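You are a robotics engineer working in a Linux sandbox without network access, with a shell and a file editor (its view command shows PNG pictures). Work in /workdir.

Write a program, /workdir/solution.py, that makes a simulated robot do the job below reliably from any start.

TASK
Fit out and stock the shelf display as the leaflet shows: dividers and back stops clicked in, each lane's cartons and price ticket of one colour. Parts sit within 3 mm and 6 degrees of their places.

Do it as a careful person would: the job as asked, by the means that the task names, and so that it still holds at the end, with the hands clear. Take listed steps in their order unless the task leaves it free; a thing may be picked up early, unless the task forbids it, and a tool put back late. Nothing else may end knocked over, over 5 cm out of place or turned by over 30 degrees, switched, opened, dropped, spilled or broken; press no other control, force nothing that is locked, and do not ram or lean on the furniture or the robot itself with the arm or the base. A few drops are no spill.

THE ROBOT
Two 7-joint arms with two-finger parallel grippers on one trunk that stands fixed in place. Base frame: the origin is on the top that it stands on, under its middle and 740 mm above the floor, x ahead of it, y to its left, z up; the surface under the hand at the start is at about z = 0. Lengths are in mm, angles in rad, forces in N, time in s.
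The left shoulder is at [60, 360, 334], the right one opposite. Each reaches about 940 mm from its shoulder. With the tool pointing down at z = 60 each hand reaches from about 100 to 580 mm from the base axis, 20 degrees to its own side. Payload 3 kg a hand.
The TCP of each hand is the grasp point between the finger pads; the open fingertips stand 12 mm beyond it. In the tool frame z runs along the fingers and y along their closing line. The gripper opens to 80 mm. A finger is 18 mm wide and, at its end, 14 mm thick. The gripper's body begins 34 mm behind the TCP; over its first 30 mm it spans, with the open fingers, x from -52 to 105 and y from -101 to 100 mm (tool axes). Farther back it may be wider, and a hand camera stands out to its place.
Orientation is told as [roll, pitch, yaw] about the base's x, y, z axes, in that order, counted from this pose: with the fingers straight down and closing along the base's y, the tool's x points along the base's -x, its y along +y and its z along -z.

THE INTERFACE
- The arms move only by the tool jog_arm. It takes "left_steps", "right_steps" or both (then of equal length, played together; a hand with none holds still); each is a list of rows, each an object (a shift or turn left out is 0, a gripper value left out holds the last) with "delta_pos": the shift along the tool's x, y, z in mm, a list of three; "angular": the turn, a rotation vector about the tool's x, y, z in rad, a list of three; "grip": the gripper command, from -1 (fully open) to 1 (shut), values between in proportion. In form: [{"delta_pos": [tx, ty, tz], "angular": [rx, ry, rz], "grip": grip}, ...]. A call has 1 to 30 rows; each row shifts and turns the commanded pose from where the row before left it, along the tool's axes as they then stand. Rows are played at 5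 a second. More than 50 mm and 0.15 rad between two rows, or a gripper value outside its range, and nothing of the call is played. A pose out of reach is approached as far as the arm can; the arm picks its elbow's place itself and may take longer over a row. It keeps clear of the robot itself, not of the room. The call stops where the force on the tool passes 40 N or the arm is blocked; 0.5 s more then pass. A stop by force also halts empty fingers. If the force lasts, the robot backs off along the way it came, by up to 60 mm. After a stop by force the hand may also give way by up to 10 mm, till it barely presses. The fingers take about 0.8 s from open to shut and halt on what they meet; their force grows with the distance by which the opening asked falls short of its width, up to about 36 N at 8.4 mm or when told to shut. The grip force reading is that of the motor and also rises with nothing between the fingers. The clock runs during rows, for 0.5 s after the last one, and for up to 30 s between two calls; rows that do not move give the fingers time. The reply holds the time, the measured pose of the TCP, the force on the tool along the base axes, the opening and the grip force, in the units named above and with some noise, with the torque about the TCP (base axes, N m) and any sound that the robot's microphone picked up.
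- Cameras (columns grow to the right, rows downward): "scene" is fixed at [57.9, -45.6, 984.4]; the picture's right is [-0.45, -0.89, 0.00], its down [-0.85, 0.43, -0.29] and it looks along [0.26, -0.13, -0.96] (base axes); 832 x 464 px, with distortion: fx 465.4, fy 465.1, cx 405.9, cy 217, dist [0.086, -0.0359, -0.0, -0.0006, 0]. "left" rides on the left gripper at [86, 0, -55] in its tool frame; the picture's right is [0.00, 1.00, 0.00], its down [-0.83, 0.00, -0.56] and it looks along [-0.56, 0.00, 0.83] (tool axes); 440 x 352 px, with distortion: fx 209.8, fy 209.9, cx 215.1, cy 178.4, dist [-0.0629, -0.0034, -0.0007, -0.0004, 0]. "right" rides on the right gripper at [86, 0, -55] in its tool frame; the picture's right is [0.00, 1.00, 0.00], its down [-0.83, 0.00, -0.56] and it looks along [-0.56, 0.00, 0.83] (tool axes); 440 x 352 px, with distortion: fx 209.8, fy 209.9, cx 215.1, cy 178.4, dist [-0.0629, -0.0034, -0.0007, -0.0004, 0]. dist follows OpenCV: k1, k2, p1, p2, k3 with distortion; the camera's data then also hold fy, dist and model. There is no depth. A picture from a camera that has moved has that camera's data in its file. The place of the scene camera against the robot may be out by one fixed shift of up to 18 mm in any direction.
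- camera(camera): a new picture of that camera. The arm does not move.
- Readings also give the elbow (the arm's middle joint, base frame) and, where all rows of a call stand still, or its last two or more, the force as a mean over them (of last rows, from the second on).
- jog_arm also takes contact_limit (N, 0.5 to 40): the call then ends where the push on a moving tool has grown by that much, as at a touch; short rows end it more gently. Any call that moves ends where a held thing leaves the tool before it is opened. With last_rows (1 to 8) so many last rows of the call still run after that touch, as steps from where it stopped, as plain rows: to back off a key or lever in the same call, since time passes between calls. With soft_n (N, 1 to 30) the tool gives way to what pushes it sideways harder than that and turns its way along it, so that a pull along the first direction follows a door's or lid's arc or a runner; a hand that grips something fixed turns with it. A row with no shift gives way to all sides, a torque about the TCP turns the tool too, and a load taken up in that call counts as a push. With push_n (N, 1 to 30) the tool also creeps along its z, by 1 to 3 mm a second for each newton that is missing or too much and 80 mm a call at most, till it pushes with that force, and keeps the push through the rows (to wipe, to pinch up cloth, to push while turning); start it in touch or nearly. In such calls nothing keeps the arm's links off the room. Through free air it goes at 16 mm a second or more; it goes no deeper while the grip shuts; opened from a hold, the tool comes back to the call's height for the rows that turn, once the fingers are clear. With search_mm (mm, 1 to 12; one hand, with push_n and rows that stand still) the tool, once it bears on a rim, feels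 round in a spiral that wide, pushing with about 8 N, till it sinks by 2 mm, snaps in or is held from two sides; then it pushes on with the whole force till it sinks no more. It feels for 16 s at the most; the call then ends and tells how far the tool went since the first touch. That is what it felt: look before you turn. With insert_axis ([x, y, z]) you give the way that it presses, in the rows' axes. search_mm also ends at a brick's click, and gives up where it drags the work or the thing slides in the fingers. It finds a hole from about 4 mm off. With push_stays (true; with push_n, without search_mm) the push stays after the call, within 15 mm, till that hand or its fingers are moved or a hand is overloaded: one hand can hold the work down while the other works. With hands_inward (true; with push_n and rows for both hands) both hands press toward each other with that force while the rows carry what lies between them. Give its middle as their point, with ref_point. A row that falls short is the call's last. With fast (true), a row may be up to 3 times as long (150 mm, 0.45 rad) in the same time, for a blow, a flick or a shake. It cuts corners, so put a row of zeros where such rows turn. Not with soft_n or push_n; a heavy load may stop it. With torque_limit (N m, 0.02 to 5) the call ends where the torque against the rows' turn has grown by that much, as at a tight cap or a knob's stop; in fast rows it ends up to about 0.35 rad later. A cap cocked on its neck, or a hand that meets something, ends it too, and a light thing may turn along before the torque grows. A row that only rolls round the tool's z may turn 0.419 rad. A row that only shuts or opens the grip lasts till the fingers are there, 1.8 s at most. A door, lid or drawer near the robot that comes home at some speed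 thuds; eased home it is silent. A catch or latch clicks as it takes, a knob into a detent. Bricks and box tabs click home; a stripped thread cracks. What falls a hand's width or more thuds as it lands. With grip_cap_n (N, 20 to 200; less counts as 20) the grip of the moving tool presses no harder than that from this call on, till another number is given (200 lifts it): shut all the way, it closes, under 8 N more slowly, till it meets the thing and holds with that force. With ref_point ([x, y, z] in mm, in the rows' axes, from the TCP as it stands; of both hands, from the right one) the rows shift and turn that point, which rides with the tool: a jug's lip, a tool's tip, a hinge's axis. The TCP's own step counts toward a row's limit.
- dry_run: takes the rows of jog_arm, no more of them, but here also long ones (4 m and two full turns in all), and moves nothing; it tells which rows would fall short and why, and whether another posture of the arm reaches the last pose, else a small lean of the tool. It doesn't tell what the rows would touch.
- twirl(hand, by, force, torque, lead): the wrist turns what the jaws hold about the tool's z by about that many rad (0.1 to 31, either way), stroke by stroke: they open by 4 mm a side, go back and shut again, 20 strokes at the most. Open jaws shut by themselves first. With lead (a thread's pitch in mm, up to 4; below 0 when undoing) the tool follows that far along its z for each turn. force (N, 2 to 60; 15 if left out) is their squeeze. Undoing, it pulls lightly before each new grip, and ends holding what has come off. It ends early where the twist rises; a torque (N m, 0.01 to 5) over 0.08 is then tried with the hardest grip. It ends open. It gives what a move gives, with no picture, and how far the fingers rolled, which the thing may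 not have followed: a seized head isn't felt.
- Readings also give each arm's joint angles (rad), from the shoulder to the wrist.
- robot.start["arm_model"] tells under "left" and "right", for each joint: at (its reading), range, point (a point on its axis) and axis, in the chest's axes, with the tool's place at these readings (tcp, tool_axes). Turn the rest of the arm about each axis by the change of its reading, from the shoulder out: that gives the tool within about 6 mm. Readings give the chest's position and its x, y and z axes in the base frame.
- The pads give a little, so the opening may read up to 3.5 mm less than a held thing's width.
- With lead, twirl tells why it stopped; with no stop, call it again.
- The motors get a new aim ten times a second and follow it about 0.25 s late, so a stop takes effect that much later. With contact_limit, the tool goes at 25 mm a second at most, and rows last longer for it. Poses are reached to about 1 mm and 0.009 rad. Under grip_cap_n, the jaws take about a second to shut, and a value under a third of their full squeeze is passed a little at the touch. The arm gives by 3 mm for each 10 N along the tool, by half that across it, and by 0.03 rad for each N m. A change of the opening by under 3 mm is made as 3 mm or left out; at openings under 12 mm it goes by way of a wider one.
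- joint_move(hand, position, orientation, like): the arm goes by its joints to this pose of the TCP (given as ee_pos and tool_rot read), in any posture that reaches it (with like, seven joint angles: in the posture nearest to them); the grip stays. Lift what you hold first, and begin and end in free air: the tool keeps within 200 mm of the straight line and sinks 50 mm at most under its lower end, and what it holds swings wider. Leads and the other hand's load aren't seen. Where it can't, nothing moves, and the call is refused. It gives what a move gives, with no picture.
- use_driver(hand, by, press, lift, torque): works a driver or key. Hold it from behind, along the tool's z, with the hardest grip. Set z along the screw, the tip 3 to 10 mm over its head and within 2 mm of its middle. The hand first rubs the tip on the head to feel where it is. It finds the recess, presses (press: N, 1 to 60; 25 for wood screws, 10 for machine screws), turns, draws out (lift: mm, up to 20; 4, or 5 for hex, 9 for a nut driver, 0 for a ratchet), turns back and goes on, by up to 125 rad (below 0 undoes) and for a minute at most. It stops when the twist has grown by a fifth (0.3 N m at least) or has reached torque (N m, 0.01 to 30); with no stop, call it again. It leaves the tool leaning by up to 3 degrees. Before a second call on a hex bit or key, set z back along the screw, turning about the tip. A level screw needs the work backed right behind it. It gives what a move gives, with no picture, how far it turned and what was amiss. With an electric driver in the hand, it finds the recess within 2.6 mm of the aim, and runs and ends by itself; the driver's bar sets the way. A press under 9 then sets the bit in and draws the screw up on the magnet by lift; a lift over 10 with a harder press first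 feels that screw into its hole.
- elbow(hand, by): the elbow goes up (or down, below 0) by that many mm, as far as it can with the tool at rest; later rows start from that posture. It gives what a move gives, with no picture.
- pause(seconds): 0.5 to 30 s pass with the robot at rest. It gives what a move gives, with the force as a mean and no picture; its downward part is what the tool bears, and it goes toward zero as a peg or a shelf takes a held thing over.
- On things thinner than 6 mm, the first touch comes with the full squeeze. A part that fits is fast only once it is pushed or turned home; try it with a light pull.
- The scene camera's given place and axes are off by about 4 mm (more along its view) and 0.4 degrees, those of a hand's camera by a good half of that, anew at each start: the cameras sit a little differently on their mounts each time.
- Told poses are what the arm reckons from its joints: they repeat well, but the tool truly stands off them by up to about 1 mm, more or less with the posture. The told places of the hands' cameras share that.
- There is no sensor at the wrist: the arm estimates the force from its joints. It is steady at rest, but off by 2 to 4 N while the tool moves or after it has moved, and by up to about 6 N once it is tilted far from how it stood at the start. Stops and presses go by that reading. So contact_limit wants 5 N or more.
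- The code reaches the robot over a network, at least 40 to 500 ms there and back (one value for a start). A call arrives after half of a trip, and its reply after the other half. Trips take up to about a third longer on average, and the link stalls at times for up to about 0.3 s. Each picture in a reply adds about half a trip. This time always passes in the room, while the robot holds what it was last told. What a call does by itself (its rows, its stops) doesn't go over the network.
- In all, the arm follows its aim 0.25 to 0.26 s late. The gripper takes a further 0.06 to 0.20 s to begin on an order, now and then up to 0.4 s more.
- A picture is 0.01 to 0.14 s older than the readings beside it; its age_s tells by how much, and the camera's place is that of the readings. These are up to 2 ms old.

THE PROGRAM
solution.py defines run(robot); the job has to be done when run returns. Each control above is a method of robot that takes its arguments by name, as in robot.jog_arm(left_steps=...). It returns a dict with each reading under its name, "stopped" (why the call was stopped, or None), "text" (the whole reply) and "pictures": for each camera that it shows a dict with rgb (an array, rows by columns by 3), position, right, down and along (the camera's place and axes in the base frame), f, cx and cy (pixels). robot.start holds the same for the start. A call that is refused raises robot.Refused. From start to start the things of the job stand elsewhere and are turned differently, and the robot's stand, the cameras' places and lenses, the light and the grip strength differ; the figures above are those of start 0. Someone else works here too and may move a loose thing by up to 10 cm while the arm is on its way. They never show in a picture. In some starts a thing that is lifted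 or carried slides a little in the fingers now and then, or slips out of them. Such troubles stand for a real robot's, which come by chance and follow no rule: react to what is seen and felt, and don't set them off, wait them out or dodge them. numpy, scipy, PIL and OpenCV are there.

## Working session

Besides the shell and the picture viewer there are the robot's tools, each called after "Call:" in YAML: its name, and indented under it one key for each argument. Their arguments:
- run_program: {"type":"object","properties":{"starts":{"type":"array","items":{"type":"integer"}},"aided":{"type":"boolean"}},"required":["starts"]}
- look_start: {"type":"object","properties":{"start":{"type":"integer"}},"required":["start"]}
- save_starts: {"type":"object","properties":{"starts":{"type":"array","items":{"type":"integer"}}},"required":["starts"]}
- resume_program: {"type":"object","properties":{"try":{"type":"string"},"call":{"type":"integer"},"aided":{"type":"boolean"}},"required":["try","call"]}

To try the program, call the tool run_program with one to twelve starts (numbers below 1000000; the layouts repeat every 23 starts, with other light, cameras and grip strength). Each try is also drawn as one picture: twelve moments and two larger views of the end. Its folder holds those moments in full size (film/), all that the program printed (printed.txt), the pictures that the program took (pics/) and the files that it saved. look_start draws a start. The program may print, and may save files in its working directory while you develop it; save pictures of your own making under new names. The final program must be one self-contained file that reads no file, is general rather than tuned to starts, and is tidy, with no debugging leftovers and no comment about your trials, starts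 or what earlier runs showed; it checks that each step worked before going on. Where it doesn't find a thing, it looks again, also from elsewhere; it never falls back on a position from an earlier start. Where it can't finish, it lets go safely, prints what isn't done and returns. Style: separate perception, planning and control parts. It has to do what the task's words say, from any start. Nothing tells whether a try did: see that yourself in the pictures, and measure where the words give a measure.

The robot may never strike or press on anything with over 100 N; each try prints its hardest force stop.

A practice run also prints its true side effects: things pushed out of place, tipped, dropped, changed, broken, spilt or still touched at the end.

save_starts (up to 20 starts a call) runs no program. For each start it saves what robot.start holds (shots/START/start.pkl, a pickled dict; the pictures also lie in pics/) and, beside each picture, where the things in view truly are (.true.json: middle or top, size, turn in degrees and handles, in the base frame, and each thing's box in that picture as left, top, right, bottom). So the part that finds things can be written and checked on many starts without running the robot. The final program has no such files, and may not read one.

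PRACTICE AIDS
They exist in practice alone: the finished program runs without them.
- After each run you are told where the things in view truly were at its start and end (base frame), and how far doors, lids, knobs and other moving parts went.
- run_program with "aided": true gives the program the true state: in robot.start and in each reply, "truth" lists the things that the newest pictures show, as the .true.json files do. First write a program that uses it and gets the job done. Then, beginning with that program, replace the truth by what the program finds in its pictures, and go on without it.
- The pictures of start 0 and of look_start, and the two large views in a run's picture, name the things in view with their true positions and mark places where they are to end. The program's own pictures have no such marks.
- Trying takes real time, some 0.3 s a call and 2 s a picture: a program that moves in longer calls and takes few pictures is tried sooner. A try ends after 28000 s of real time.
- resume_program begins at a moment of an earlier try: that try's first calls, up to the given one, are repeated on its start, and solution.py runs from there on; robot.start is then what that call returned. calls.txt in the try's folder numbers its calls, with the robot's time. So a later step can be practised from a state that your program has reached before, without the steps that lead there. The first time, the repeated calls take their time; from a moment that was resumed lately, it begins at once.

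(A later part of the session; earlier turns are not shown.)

Call:
resume_program:
  try: "010_start12"
  call: 1

```text
start 12: the program ran to its end; ended at 31 s after 24 calls; force stops 0; side effects: none; picture: runs/012_start12/film.png
truly, at the start (base frame, mm): display base middle [368.0, -45.0, 14.0], turned 78.0 degrees; front fence middle [263.0, -227.0, 27.0], turned -90.0 degrees; price ticket middle [215.0, -302.0, 23.0], turned -90.0 degrees; descaler carton middle [149.0, -443.0, 40.0], turned -49.0 degrees; descaler carton middle [574.0, -279.0, 40.0], turned -77.0 degrees; front fence middle [263.0, -302.0, 27.0], turned -90.0 degrees; price ticket middle [215.0, -377.0, 23.0], turned -90.0 degrees; drain cleaner carton middle [152.0, -82.0, 40.0], turned 5.0 degrees; drain cleaner carton middle [380.0, -461.0, 40.0], turned 39.0 degrees; front fence middle [263.0, -377.0, 27.0], turned -90.0 degrees; price ticket middle [215.0, -227.0, 23.0], turned -90.0 degrees; cistern block carton middle [409.0, -370.0, 40.0], turned 101.0 degrees; cistern block carton middle [464.0, -219.0, 40.0], turned -36.0 degrees; display header middle [453.0, 219.0, 71.0], turned -100.0 degrees; lane divider middle [312.0, 314.0, 33.0], turned -100.0 degrees; lane divider middle [304.0, 269.0, 33.0], turned -100.0 degrees
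truly, at the end (base frame, mm): display base middle [368.0, -45.0, 14.0], turned 78.0 degrees; front fence middle [263.0, -227.0, 27.0], turned -90.0 degrees; price ticket middle [215.0, -302.0, 23.0], turned -90.0 degrees; descaler carton middle [149.0, -443.0, 40.0], turned -49.0 degrees; descaler carton middle [574.0, -279.0, 40.0], turned -77.0 degrees; front fence middle [263.0, -302.0, 27.0], turned -90.0 degrees; price ticket middle [215.0, -377.0, 23.0], turned -90.0 degrees; drain cleaner carton middle [152.0, -82.0, 40.0], turned 5.0 degrees; drain cleaner carton middle [380.0, -461.0, 40.0], turned 39.0 degrees; front fence middle [263.0, -377.0, 27.0], turned -90.0 degrees; price ticket middle [215.0, -227.0, 23.0], turned -90.0 degrees; cistern block carton middle [409.0, -370.0, 40.0], turned 101.0 degrees; cistern block carton middle [464.0, -219.0, 40.0], turned -36.0 degrees; display header middle [453.0, 219.0, 71.0], turned -100.0 degrees; lane divider middle [312.0, 314.0, 33.0], turned -100.0 degrees; lane divider middle [304.0, 269.0, 33.0], turned -100.0 degrees
same REFUSED 0.2
same REFUSED 0.2
f0.25 ok [-0.0, 0.0, 0.0, 0.0, -0.0, -0.0, 0.0] 2.7 0.6
 back ok [0.0, 0.0, 0.0, -0.0, -0.0, 0.0, 0.0] 1.2 0.8
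f0.50 ok [-0.0, -0.0, 0.0, 0.0, -0.0, -0.01, 0.0] 1.5 0.7
 back ok [0.0, 0.0, 0.0, -0.0, -0.0, 0.0, 0.0] 1.5 0.7
f0.75 ok [-0.0, -0.0, 0.0, 0.0, 0.0, -0.0, -0.01] 1.7 0.8
 back ok [0.0, 0.0, -0.0, -0.0, -0.0, 0.01, 0.01] 2.5 1.4
f0.90 ok [-0.01, 0.0, 0.0, -0.0, 0.01, 0.0, -0.0] 2.6 1.2
 back ok [0.0, -0.0, -0.0, 0.0, -0.0, 0.0, -0.0] 2.7 1.4
f1.10 REFUSED 0.2
j0 REFUSED 0.2
j1 ok [-0.01, 0.01, 0.0, -0.01, 0.0, 0.0, -0.0] 3.1 1.2
 back ok [0.01, -0.0, -0.0, 0.0, -0.0, 0.0, 0.0] 2.6 1.4
j2 REFUSED 0.2
j3 REFUSED 0.2
j4 REFUSED 0.2
j5 REFUSED 0.2
j6 REFUSED 0.2
half ok [0.0, 0.0, 0.0, -0.0, 0.0, 0.0, -0.0] 3.6 1.2
rest ok [-0.01, 0.0, 0.0, -0.0, 0.0, 0.0, -0.0] 1.5 1.0
real 14 cpu 0 sim 31 calls 15 pics 2
```

```bash
cd /workdir && cat > /tmp/a.py <<'E'
exec(open('/workdir/dev/load.py').read())
ims=[]
for s in (0,4):
    g,V=viewsof((10,s)); ims+=[draw(v,sc=.9,text=i) for i,v in enumerate(V)]
save(ims,5)
E
python3 /tmp/a.py
```

```text
(no output)
```

View /tmp/v.png

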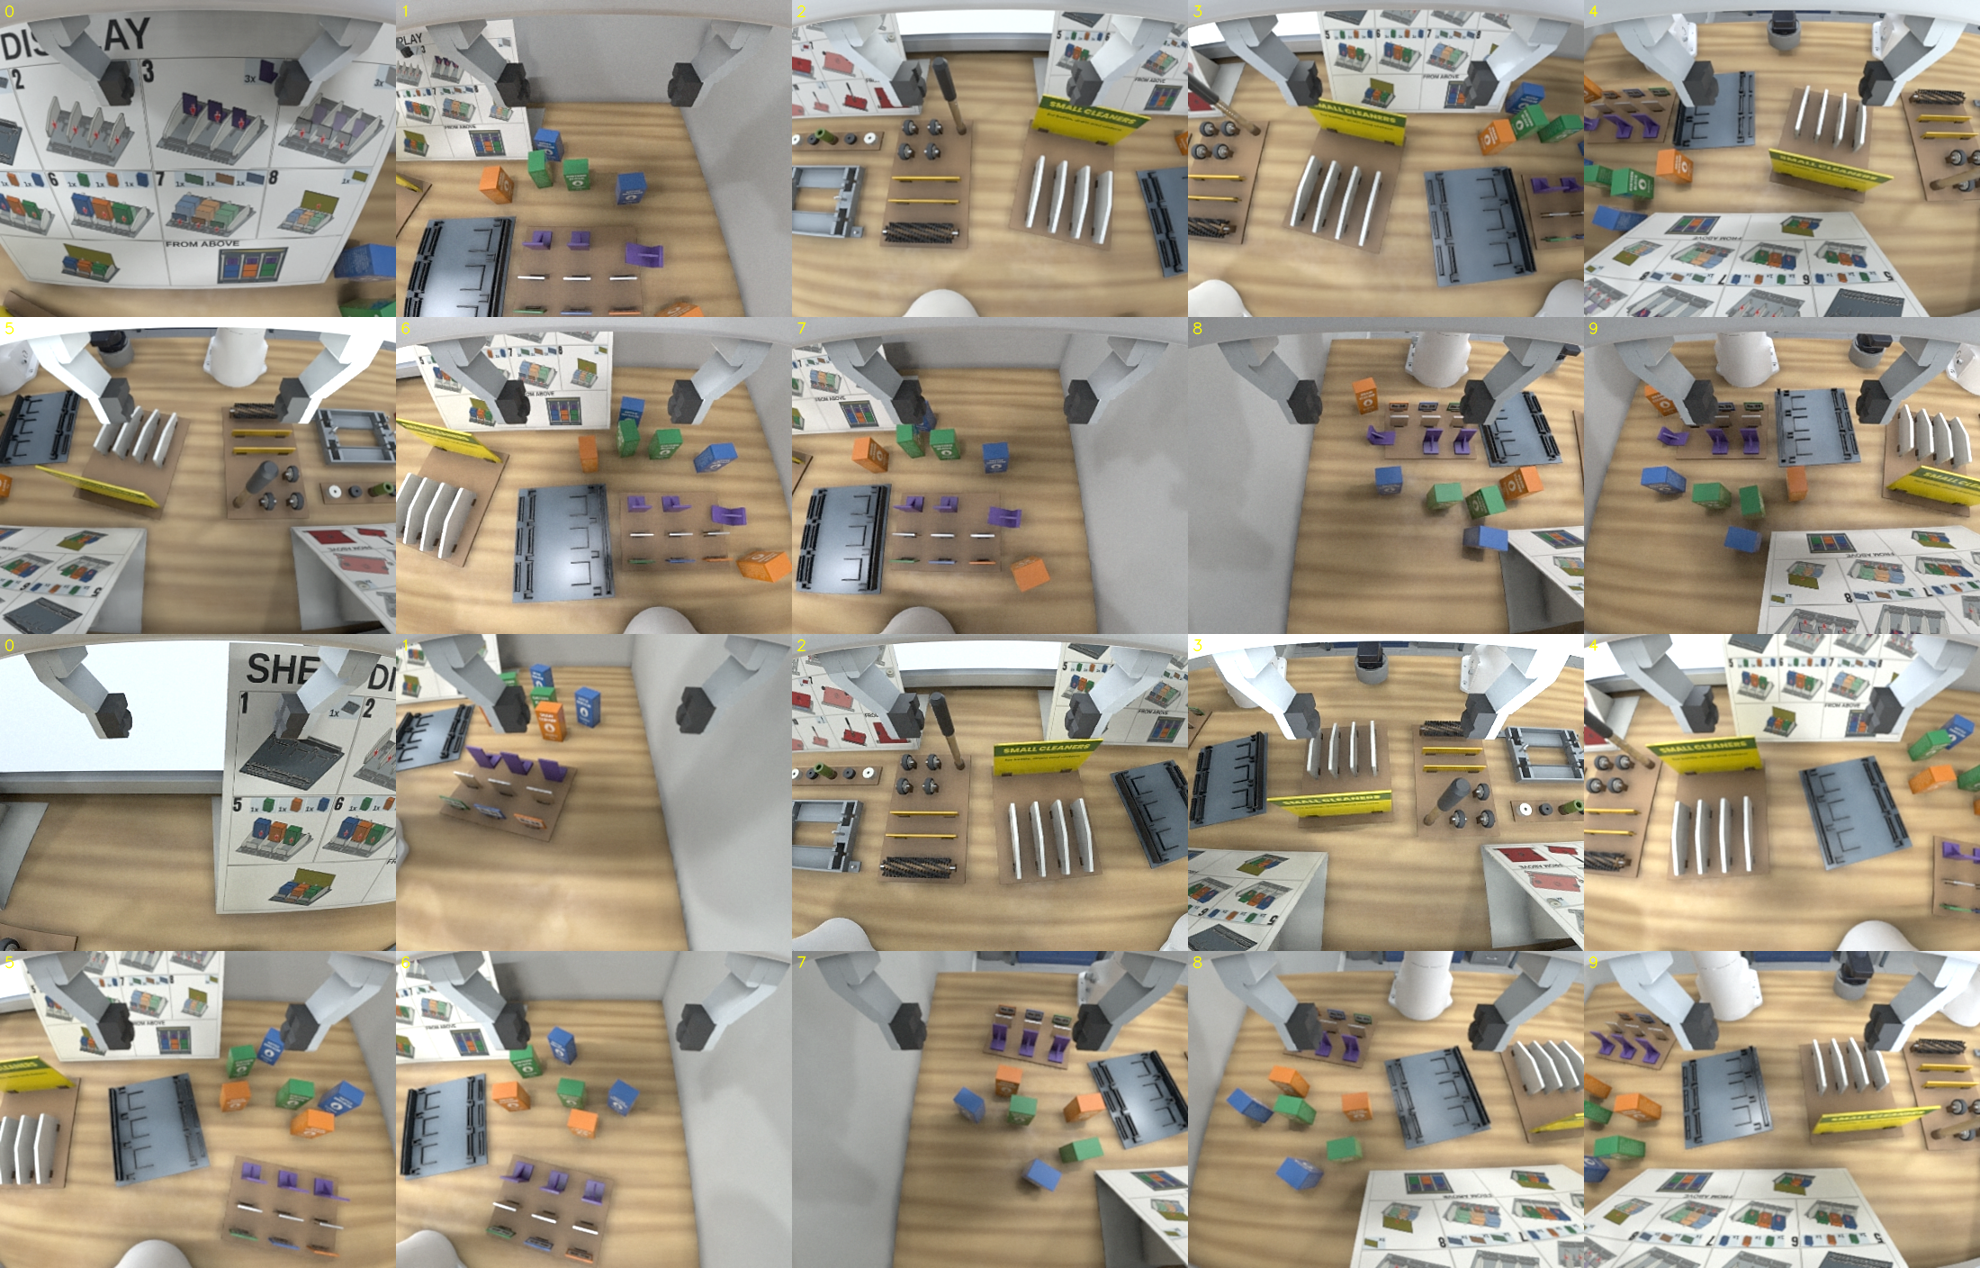

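```bash
cd /workdir && cat > /tmp/a.py <<'E'
exec(open('/workdir/dev/load.py').read())
from scipy.optimize import minimize
ims=[]
for s,yc in ((0,-70),(4,-270),(7,-70)):
    g,V=viewsof((10,s))
    def pts(p,u,w):
        U,W=np.meshgrid(u,w); T=flat_pose(p[0],yc,-np.pi/2+p[1]); return apply(T,np.stack([U,W*np.cos(p[2]),W*np.sin(p[2])],-1))
    def cost(p,blur):
        P=pts(p,np.arange(-180,180,2.),np.arange(10,230,2.)); I=[];M=[]
        for v in V:
            m=v.shows(P).astype(np.float32); a=np.log(sampled(v.smooth[...,1],v.pixels(P))+5); a=cv2.GaussianBlur(a,(0,0),blur)-cv2.GaussianBlur(a,(0,0),4*blur); I.append(a*m); M.append(m)
        I=np.array(I);M=np.array(M); return -((I.sum(0)**2-(I**2).sum(0)).sum()/((M.sum(0)-1).clip(0)*(I**2).sum(0)).sum())
    best=min(((cost(p,4),tuple(p)) for p in grid_of([500,515,530,545],[-.06,0,.06],[.8,.95,1.1])))[1]
    for blur in (3,1): 
        r=minimize(cost,best,args=(blur,),method='Nelder-Mead',options=dict(initial_simplex=np.array(best)+np.vstack([np.zeros(3),np.diag([5,.02,.04])]),xatol=.01,maxfev=150)); best=r.x
    print(s,best[0],np.degrees(best[1:]),r.fun)
    P=pts(best,np.arange(-260,260,.8),np.arange(380,-20,-.8)); tot=0;wt=1e-12
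    for v in V:
        w=v.shows(P)/np.linalg.norm(P-v.eye,axis=-1)**6; tot=tot+w[...,None]*sampled(v.smooth,v.pixels(P)); wt=wt+w*1.0-0
    im=np.clip(tot/(wt-1e-12+1e-30)[...,None]*1.3,0,255).astype(np.uint8)
    for k in range(-250,260,50): cv2.putText(im,str(k),(int((k+260)/.8)-10,495),0,.4,(255,0,0)); im[470:480,int((k+260)/.8)]=(255,0,0)
    for k in range(0,380,50): cv2.putText(im,str(k),(0,int((380-k)/.8)),0,.4,(255,0,0)); im[int((380-k)/.8),:40]=(255,0,0)
    ims.append(im)
save(ims,3)
E
python3 /tmp/a.py
```

```text
0 516.1159180887096 [ 0.76 60.03] -0.8662288188934326
4 529.6662713780725 [ 0.63 60.24] -0.7949303388595581
7 499.5472274816525 [ 3.3  59.94] -0.8077111840248108
```

View /tmp/v.png

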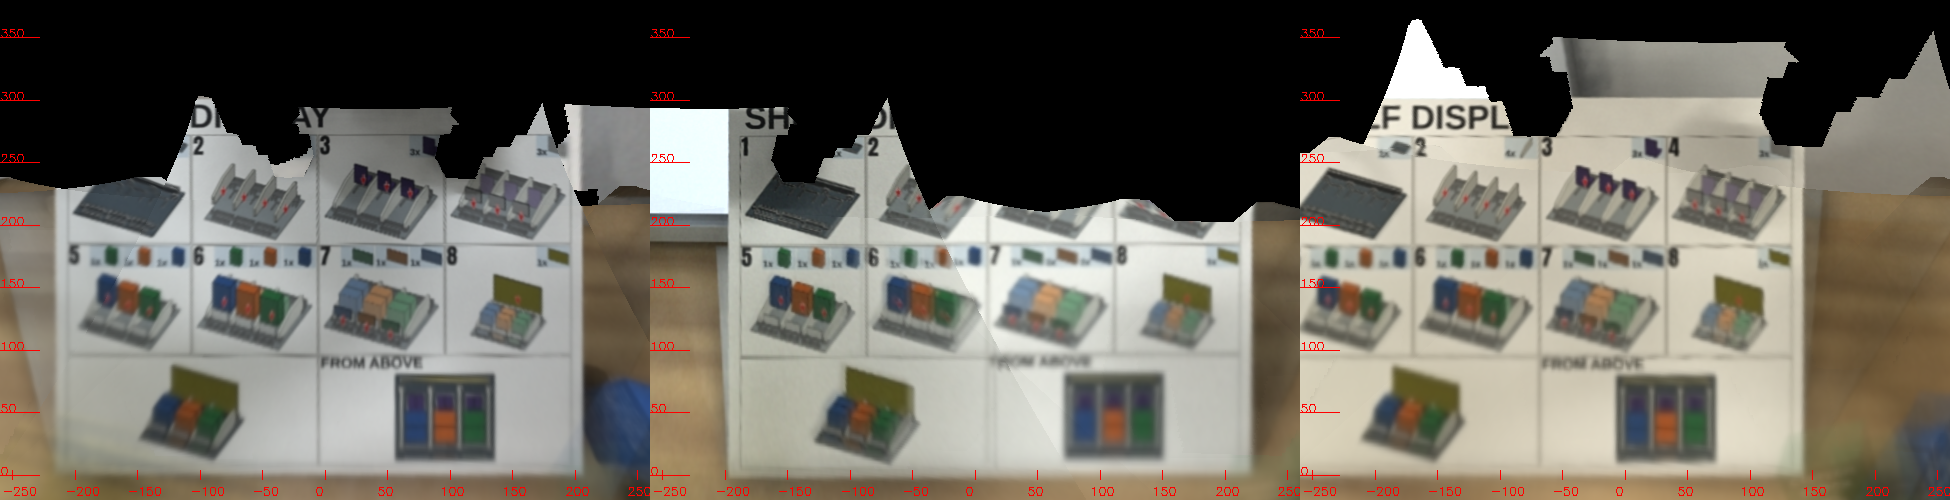

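```bash
cd /workdir && cat > /tmp/a.py <<'E'
exec(open('/workdir/dev/load.py').read())
ims=[]
T=flat_pose(516.1,-70,-np.pi/2+np.radians(.76))@pose(turn=rot_x(np.radians(60)))
g,V=viewsof((10,0)); 
S=shots(5); g2,W=viewsof(5,ncal=1); g3,W3=viewsof(4)
for v in (V[0],W[0],W3[0]):
    U,Wm=np.meshgrid(np.arange(50,140,.14),np.arange(90,5,-.14)); P=apply(T,np.stack([U,Wm,0*U],-1))
    print(np.linalg.norm(P.mean((0,1))-v.eye))
    im=sampled(v.rgb.astype(np.float32),v.pixels(P),cv2.INTER_CUBIC); im=(np.clip(im/im.max(),0,1)**.6*255).astype(np.uint8)
    for k in range(10,90,5): cv2.putText(im,str(k),(0,int((90-k)/.14)),0,.4,(255,0,0)); im[int((90-k)/.14),:40]=(255,0,0)
    ims.append(im)
save(ims,3)
E
python3 /tmp/a.py
```

```text
Traceback (most recent call last):
  File "/tmp/a.py", line 5, in <module>
    S=shots(5); g2,W=viewsof(5,ncal=1); g3,W3=viewsof(4)
                                              ~~~~~~~^^^
  File "<string>", line 26, in viewsof
  File "/tmp/_all.py", line 855, in view
    view = View(picture, hand, self.opening(hand), {side: self.joints(side) for side in HANDS})
                               ~~~~~~~~~~~~^^^^^^
  File "/tmp/_all.py", line 849, in opening
    return float(self.reply[hand + "_finger_gap"])
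                 ~~~~~~~~~~^^^^^^^^^^^^^^^^^^^^^^
KeyError: 'left_finger_gap'
```

View /tmp/v.png

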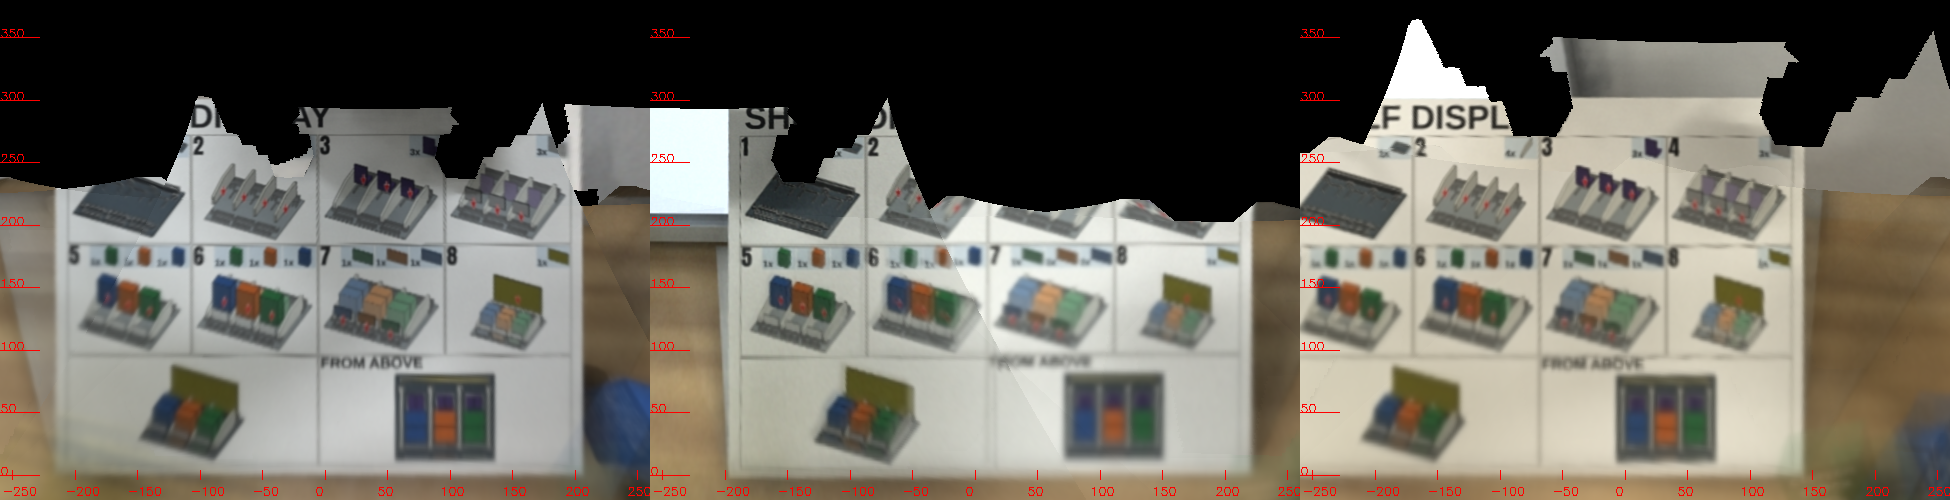

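```bash
cd /workdir && sed -i 's/; g3,W3=viewsof(4)//; s/,W3\[0\])/)/' /tmp/a.py && python3 /tmp/a.py
```

```text
268.472360699265
260.79425413742644
```

View /tmp/v.png

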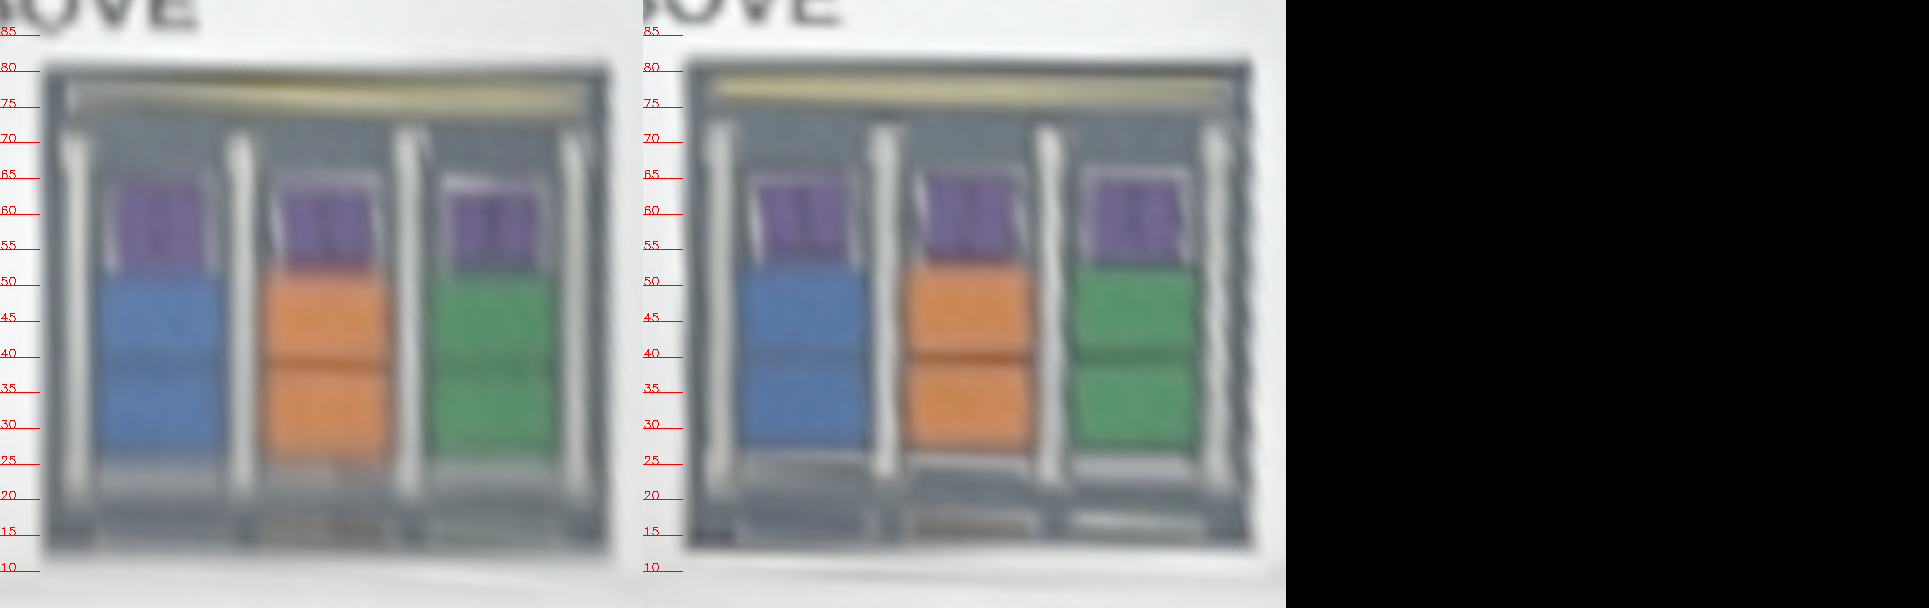

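```bash
cd /workdir && python3 - <<'E'
s=open('src/d_models.py').read()
s=s.replace('''DIVIDER_PROFILE = [(-70, 0), (70, 0), (70, 50), (0, 50), (-70, 27)]
''','')
s=s.replace('''BASE_EDGES, BASE_BOXES = base_model()
''','''def leaflet_model():
    """The outline of the leaning A3 sheet and of its view from above, and the room that its stand takes."""
    lines = []
    for (left, right, low, high), cue in (((-210, 210, 0, 297), "grey"), (LEAFLET_PLAN, "dark")):
        corners = [(left, high, 0), (left, low, 0), (right, low, 0), (right, high, 0)]
        for a, b, side in zip(corners, corners[1:], (-X, -Y, X)):
            lines.append(Edges.line(a, b, Z, side, cue, crease=True, step=6))
    boxes = Boxes.spanning((-212, 212, 0, 300, -12, 2)).at(LEAFLET_SHEET)
    boxes += Boxes.spanning(*[(-212, 212, 10 + 0.577 * high, 215, 0, high) for high in (70, 140, 210)])
    return Edges.joined(lines).at(LEAFLET_SHEET), boxes


class Kind:
    """A kind of part. `outline` gives its edges for a colour, and `sides` the turns that lay it on its other faces."""

    def __init__(self, name, size, colours, boxes=None, outline=None, sides=(), reversible=True, clicks=False):
        self.name, self.size, self.colours, self.clicks = name, np.array(size, float), colours, clicks
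        self.middle = self.size[2] / 2 * Z
        self.boxes = boxes or Boxes(self.middle, self.size / 2)
        self.edges = {colour: (outline or self._block)(colour) for colour in colours}
        self.likenesses = [np.eye(4), HALF_TURN] if reversible else [np.eye(4)]
        self.rests = [np.eye(4)]
        for turn in sides:
            lying = pose(-turn @ self.middle, turn)
            self.rests.append(shifted(lying, -self.boxes.at(lying).corners()[..., 2].min() * Z))

    def _block(self, colour):
        x, y, z = self.size / (2, 2, 1)
        top = "bright" if colour == "white" else "any"
        return Edges.prism([(-y, 0), (y, 0), (y, z), (-y, z)], x, colour, 2.5 if x < 50 else 5, top)


def stop_outline(colour):
    return (Edges.prism([(-16, 0), (16, 0), (16, 6), (-12, 6), (-12, 58), (-16, 58)], 18, colour, 2.0, "any")
            + Edges.prism([(-12, 6), (10, 6), (-12, 34)], 2, colour, 2.0))


QUARTER = np.pi / 2
DIVIDER = Kind("divider", (7, 140, 50), ("white",),
               Boxes.spanning((-3.5, 3.5, 0, 70, 0, 50), (-3.5, 3.5, -70, 0, 0, 27))
               + Boxes.spanning((-3.5, 3.5, 0, 73.7, -22, 0)).at(pose((0, -70, 27), rot_x(np.arctan2(23, 70)))),
               lambda colour: Edges.prism([(-70, 0), (70, 0), (70, 50), (0, 50), (-70, 27)], 3.5, colour, 3, "bright"),
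               (rot_y(QUARTER), rot_y(-QUARTER)), reversible=False, clicks=True)
STOP = Kind("back stop", (36, 32, 58), ("purple",),
            Boxes.spanning((-18, 18, -16, -12, 0, 58), (-18, 18, -12, 16, 0, 6), (-2, 2, -12, 3, 6, 17),
                           (-2, 2, -12, -6, 17, 29)),
            stop_outline, (rot_x(QUARTER), rot_y(QUARTER), rot_y(-QUARTER), rot_x(-np.pi + np.arctan2(52, 28))),
            reversible=False, clicks=True)
FENCE = Kind("fence", (44, 3, 38), ("white",), sides=(rot_x(QUARTER),))
CARTON = Kind("carton", (50, 34, 80), LANE_COLOURS, sides=(rot_x(QUARTER), rot_y(QUARTER)))
TICKET = Kind("ticket", (48, 3, 30), LANE_COLOURS, sides=(rot_x(QUARTER),))
HEADER = Kind("header", (200, 4, 125), ("yellow",), sides=(rot_x(QUARTER),))


@dataclass
class Holder:
    """A board with clips, and the parts that stand in them as (kind, x, y)."""
    board: tuple
    stands: list
    clips: list

    def boxes(self):
        return Boxes.spanning((*self.board, 0, BOARD), *[(*clip, BOARD, BOARD + 8) for clip in self.clips])

    def poses(self):
        return [(kind, pose((x, y, BOARD))) for kind, x, y in self.stands]


RACK = Holder((-102, 102, -72, 165), [(DIVIDER, x, 0) for x in (-69, -23, 23, 69)] + [(HEADER, 0, 155)],
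              [(x - 7, x + 7, y - 8, y + 8) for x in (-69, -23, 23, 69) for y in (-52, 52)]
              + [(x - 10, x + 10, 149, 161) for x in (-74, 74)])
TRAY = Holder((-110, 110, -70, 93), [(kind, x, y) for kind, y in ((FENCE, 0), (TICKET, -48)) for x in (-75, 0, 75)],
              [(x - 13, x + 13, y - 5, y + 5) for x in (-75, 0, 75) for y in (0, -48)])
TRAY_STOPS = [pose((x, 65, BOARD)) for x in (-75, 0, 75)]
LEAFLET_SHEET = pose(turn=rot_x(np.pi / 3))
LEAFLET_PLAN = (61.5, 140.5, 13, 81.5)
BASE_EDGES, BASE_BOXES = base_model()
LEAFLET_EDGES, LEAFLET_BOXES = leaflet_model()
''')
open('src/d_models.py','w').write(s)

s=open('src/c_edges.py').read()
a=s.index('    @staticmethod\n    def block('); b=s.index('    @staticmethod\n    def joined(')
s=s[:a]+s[b:]
s=s.replace('''"any": (0, 0, 0),
''','''"any": (0, 0, 0),
       "white": (-0.3, 0.3, 0.9),
''')
s+='''

FLAT_MOVES = np.eye(6)[[0, 1, 5]]
LEVEL_MOVES = np.eye(6)[[0, 1, 5, 2]]
ALL_MOVES = np.eye(6)[[0, 1, 5, 2, 3, 4]]


@dataclass
class Fit:
    """A fitted pose, the share of the model's edges that the pictures bear out, and how many were in view."""
    pose: np.ndarray
    match: float
    seen: int


def fit(edges, body, guess, views, doubt, moves=FLAT_MOVES, others=Boxes(), search=True):
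    """Moves a model till its edges lie on the pictures'; `doubt` is how far the guess may be off along each move."""
    doubt, amount = np.array(doubt, float), np.zeros(len(moves))
    pivot = apply(guess, edges.point.mean(0))
    views = [view for view in views if view.shows(apply(guess, edges.point[::7])).any()]

    def traced(reach):
        where = moved(guess, amount @ moves, pivot)
        placed, blocking = edges.at(where), others + body.at(where)
        for view in views:
            traces = Traces(view, placed, blocking, reach(view))
            yield traces, traces.sensitivity(pivot + (amount @ moves)[:3]) @ moves.T

    if not views:
        return Fit(guess, 0.0, 0)
    if search:
        found = list(traced(lambda view: np.ceil(3 + 1.5 * doubt[0] * view.focal[0] / np.linalg.norm(pivot - view.eye))))
        slopes = np.vstack([slope for _, slope in found] + [np.zeros(len(moves))])
        steps = np.clip(np.ceil(doubt * np.percentile(np.abs(slopes), 80, axis=0) / 1.5), 1, 9).astype(int)
        trials = grid_of(*[np.linspace(-1, 1, 2 * n + 1) if k < 3 else [0.0] for k, n in enumerate(steps)])
        merit = sum(traces.merit((trials * doubt) @ slope.T) for traces, slope in found)
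        amount = trials[(merit * (1 - 0.06 * (trials ** 2).sum(1))).argmax()] * doubt
    for spread in (2.5, 1.8, 1.2, 1.0):
        square, pull = np.diag(4 / doubt ** 2), -4 * amount / doubt ** 2
        for traces, slope in traced(lambda view: 5):
            offset, strength = traces.nearest(spread)
            weight = robust_weights(offset, strength, spread)
            square, pull = square + slope.T @ (slope * weight[:, None]), pull + slope.T @ (weight * offset)
        amount += np.linalg.solve(square, pull)
    matched = np.concatenate([traces.matched() for traces, _ in traced(lambda view: 3)])
    return Fit(moved(guess, amount @ moves, pivot), matched.sum() / max(len(matched), 10), len(matched))
'''
open('src/c_edges.py','w').write(s)
E
cat >> src/e_finding.py <<'E'


def best_places(views, inside, around, yaws, z, count=1):
    """The best poses of a flat grey shape; it and the wood round it are given as boxes."""
    maps = from_above(views, "grey", z)
    vote = (np.nansum(2 * maps - 1, 0) / np.maximum(np.isfinite(maps).sum(0), 1)).astype(np.float32)
    cells = np.arange(-60, 61) * MAP_STEP
    cells = grid_of(cells, cells, [0.0]).reshape(len(cells), len(cells), 3)
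    scores = []
    for yaw in yaws:
        shape, whole = (boxes.at(flat_pose(0, 0, yaw)).distance(cells).min(-1) <= 0 for boxes in (inside, around))
        rim = whole & ~shape
        scores.append(cv2.filter2D(vote, -1, shape / shape.sum() - rim / rim.sum(), borderType=cv2.BORDER_CONSTANT))
    scores, found = np.array(scores), []
    for _ in range(count):
        k, i, j = np.unravel_index(scores.argmax(), scores.shape)
        found.append(flat_pose(*MAP_POINTS[i, j, :2], yaws[k]))
        scores[:, max(i - 25, 0):i + 25, max(j - 25, 0):j + 25] = -9
    return found


def find_base(views):
    plate = BASE_BOXES[:1]
    rough = best_places(views, plate, plate.grown(14), np.arange(36) * np.pi / 36, PLATE, 2)
    views = sorted(views, key=lambda view: -view.shows(apply(rough[0], BASE_EDGES.point)).sum())[:5]
    fits = [fit(BASE_EDGES[::4], BASE_BOXES, guess @ turn, views, (8, 8, 0.06))
            for guess in rough for turn in (np.eye(4), HALF_TURN)]
    best = max(fits, key=lambda found: found.match)
    return best.pose if best.match > 0.25 else None


def find_leaflet(views):
    """The leaflet's pose, and the lanes' colours from left to right as its view from above shows them."""
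    rough = best_places(views, Boxes.spanning((-210, 210, 0, 24, -1, 1)), Boxes.spanning((-240, 240, -20, 24, -1, 1)),
                        np.linspace(-0.4, 0.4, 21) - np.pi / 2, 0.0, 3)
    left, right, low, high = LEAFLET_PLAN
    lanes = np.array([grid_of(np.linspace(-5, 5, 4) + (left + right) / 2 + 0.35 * PITCH * lane,
                              low + np.linspace(0.25, 0.55, 6) * (high - low), [0.0]) for lane in (-1, 0, 1)])
    for guess in rough:
        where = fit(LEAFLET_EDGES, Boxes(), guess, views, (14, 14, 0.04)).pose
        points = apply(where @ LEAFLET_SHEET, lanes)
        seen = np.array([view.shows(points) for view in views])
        shares = {colour: (np.array([view.share_at(colour, points) for view in views]) * seen).sum((0, 2))
                  / np.maximum(seen.sum((0, 2)), 1) for colour in LANE_COLOURS}
        for order in itertools.permutations(LANE_COLOURS):
            if min(shares[colour][lane] for lane, colour in enumerate(order)) > 0.25:
                return where, order
    return None, None


def silhouette(view, boxes):
    """The boxes' shape in the picture, with a margin, and the pixel at which it begins."""
    corners = boxes.corners()
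    pixels = np.clip(view.pixels(corners).reshape(-1, 2), -150, 600)
    origin = np.floor(pixels.min(0)).astype(int) - 3
    shape = np.zeros(np.ceil(pixels.max(0) - origin + 4).astype(int)[::-1], np.float32)
    for outline in corners:
        view.paint(shape, outline, 1.0, origin)
    return shape, origin


def colour_votes(view, colour):
    """For each pixel: 1 for the colour, -1 against it, 0 where the robot or another part may hide it."""
    share = cv2.morphologyEx(view.share(colour), cv2.MORPH_CLOSE, np.ones((5, 5), np.uint8))
    parts = sum(view.share(other) for other in LANE_COLOURS + ("purple", "yellow") if other != colour)
    return np.where(np.isfinite(view.depth), 0, share - (1 - share) * (1 - 0.8 * np.minimum(parts, 1))).astype(np.float32)


def sightings(view, kind, colour, rests, floor_at):
    """Rough poses at which the kind's silhouette fits the picture's patches of a colour."""
    vote, found, pad = colour_votes(view, colour), [], 400
    _, _, stats, centres = cv2.connectedComponentsWithStats((vote > 0.2).astype(np.uint8))
    vote = np.pad(vote, pad)
    for (_, _, width, height, area), centre in zip(stats[1:], centres[1:]):
        trials, reach = [], min(int(max(width, height) / 2) + 2, 90)
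        for rest in rests if area > 40 else ():
            middle = apply(rest, kind.middle)[2]
            floor = floor_at(view.at_height(centre, middle))
            if floor is None:
                continue
            x, y, _ = view.at_height(centre, floor + middle)
            for yaw in np.arange(0, 2 * np.pi / len(kind.likenesses), min(0.262, 8 / kind.size[:2].max())):
                shape, origin = silhouette(view, kind.boxes.at(flat_pose(x, y, yaw, floor) @ rest))
                if area < 0.3 * shape.sum():
                    continue
                rim = 0.7 * (cv2.dilate(shape, np.ones((7, 7), np.uint8)) - shape)
                (left, top), (right, bottom) = origin + pad - reach, origin + pad + reach + shape.shape[::-1]
                score = cv2.matchTemplate(vote[top:bottom, left:right], shape - rim, cv2.TM_CCORR)
                _, best, _, shift = cv2.minMaxLoc(score / (shape.sum() + rim.sum()))
                spot = view.at_height(centre + shift - reach, floor + middle)
                trials.append((best, flat_pose(*spot[:2], yaw, floor) @ rest))
        found += distinct([trial for trial in trials if trial[0] > 0.4], kind, 12, 0.5)[:3]
    return found


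def distinct(rated, kind, distance, angle):
    """The best of the rated poses, leaving out those near a better one."""
    kept = []
    for score, where in sorted(rated, key=lambda entry: -entry[0]):
        if all(np.any(np.array(misplacement(kind, where, other)) > (distance, angle)) for _, other in kept):
            kept.append((score, where))
    return kept


def misplacement(kind, a, b):
    """Distance between the middles of two poses of a part, and the least angle between them."""
    cosine = max((np.trace(a[:3, :3].T @ (b @ like)[:3, :3]) - 1) / 2 for like in kind.likenesses)
    return np.linalg.norm(apply(a, kind.middle) - apply(b, kind.middle)), np.arccos(np.clip(cosine, -1, 1))


def agreement(views, kind, colour, where):
    """How well the pictures' colours bear out a part at a pose: up to 1."""
    total = weight = 0.0
    for view in views:
        if view.shows(apply(where, kind.middle)[None])[0]:
            shape, (left, top) = silhouette(view, kind.boxes.at(where))
            vote = np.pad(colour_votes(view, colour), 400)[top + 400:, left + 400:][:shape.shape[0], :shape.shape[1]]
            total, weight = total + (vote * shape).sum() / shape.sum(), weight + (np.abs(vote) * shape).sum() / shape.sum()
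    return total / max(weight, 0.5)


def find_loose(views, kind, colour, rests, floor_at, others):
    """Poses of the parts of one kind and colour that the pictures show, the surest first."""
    rough = distinct([entry for view in views for entry in sightings(view, kind, colour, rests, floor_at)], kind, 9, 0.3)
    rated = []
    for _, guess in rough[:24]:
        if agreement(views, kind, colour, guess) > 0.2:
            found = fit(kind.edges[colour], kind.boxes, guess, views, (8, 8, 8 / kind.size[:2].max()), others=others)
            rated.append((found.match * agreement(views, kind, colour, found.pose), found.pose))
    kept = []
    for score, where in sorted(rated, key=lambda entry: -entry[0]):
        if kind.boxes.at(where).gap(Boxes.joined(kind.boxes.at(other) for _, other in kept)) > -2:
            kept.append((score, where))
    return kept


def holder_model(holder):
    edges = Edges.joined(kind.edges[kind.colours[0]].at(where) for kind, where in holder.poses() if kind is not TICKET)
    return edges, Boxes.joined([holder.boxes()] + [kind.boxes.at(where) for kind, where in holder.poses()
                                                   if kind is not FENCE])


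def find_holder(holder, guesses, views):
    fits = [fit(*holder_model(holder), guess, views, (6, 6, 0.06)) for guess in guesses]
    return sorted(fits, key=lambda found: -found.match)
E
cat > /tmp/a.py <<'E'
exec(open('/workdir/dev/load.py').read())
def P(T): return np.array([*T[:3,3],np.degrees(yaw_of(T)),np.degrees(np.arccos(min(T[2,2],1)))]).round(1)
for s in (0,4,7):
    g,V=viewsof((10,s)); t=time.time()
    def tm():
        global t; d=time.time()-t; t=time.time(); return round(d,1)
    tr=start(s)['pictures']; truth={}
    for v in V:
        for x in v.truth or []: truth[(x['name'],*x['centre'])]=x['yaw']
    print([ (k,y) for k,y in truth.items() if 'stop' in k[0]])
    print('base',P(find_base(V)),tm()); L,o=find_leaflet(V); print(P(L),o,tm())
    fl=lambda p: 0. if -100<p[0]<740 and -1000<p[1]<500 else None
    for c in LANE_COLOURS:
        print(c,[(round(float(sc),2),P(T)) for sc,T in find_loose(V,CARTON,c,CARTON.rests,fl,Boxes())],tm())
    f8=lambda p: 8. if -100<p[0]<740 and -1000<p[1]<500 else None
    H=find_loose(V,HEADER,'yellow',HEADER.rests[:1],f8,Boxes()); print('header',[(round(float(sc),2),P(T)) for sc,T in H],tm())
    R=find_holder(RACK,[H[0][1]@l@pose((0,-155,-8)) for l in HEADER.likenesses],V); print([(round(f.match,2),P(f.pose)) for f in R],tm())
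    S=find_loose(V,STOP,'purple',STOP.rests,f8,Boxes()); print('stop',[(round(float(sc),2),P(T)) for sc,T in S],tm())
    R=find_holder(TRAY,[T@inverse(p) for sc,T in S[:3] if T[2,2]>.9 for p in TRAY_STOPS],V); print([(round(f.match,2),P(f.pose)) for f in R],tm())
E
python3 /tmp/a.py | sed 's/array//g;s/np.float..//g'
```

```text
[]
base [ 255.1 -172.6    0.  -176.3    0. ] 0.7
[516.5 -65.1   0.  -89.4   0. ] ('blue', 'orange', 'green') 0.4
blue [] 0.6
orange [(0.44, ([ 199.1, -559.1,    0. ,  109.9,    0. ])), (0.41, ([ 426.5, -224.8,    0. ,    7.6,    0. ]))] 1.7
green [(0.26, ([ 453.2, -391.8,    0. ,   98.5,    0. ])), (0.25, ([ 467.8, -310. ,    0. ,   15. ,    0. ]))] 1.5
header [(0.33, ([448.9,  76.3,   8. ,  75.9,   0. ]))] 0.9Traceback (most recent call last):
  File "/tmp/a.py", line 17, in <module>
    R=find_holder(RACK,[H[0][1]@l@pose((0,-155,-8)) for l in HEADER.likenesses],V); print([(round(f.match,2),P(f.pose)) for f in R],tm())
  File "/tmp/_all.py", line 954, in find_holder
    fits = [fit(*holder_model(holder), guess, views, (6, 6, 0.06)) for guess in guesses]
                 ~~~~~~~~~~~~^^^^^^^^
  File "/tmp/_all.py", line 948, in holder_model
    edges = Edges.joined(kind.edges[kind.colours[0]].at(where) for kind, where in holder.poses() if kind is not TICKET)
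  File "/tmp/_all.py", line 367, in joined
    return Edges(*(np.concatenate([getattr(s, key) for s in sets]) for key in Edges.FIELDS))
  File "/tmp/_all.py", line 367, in <genexpr>
    return Edges(*(np.concatenate([getattr(s, key) for s in sets]) for key in Edges.FIELDS))
                   ~~~~~~~~~~~~~~^^^^^^^^^^^^^^^^^^^^^^^^^^^^^^^^^
ValueError: need at least one array to concatenate
```

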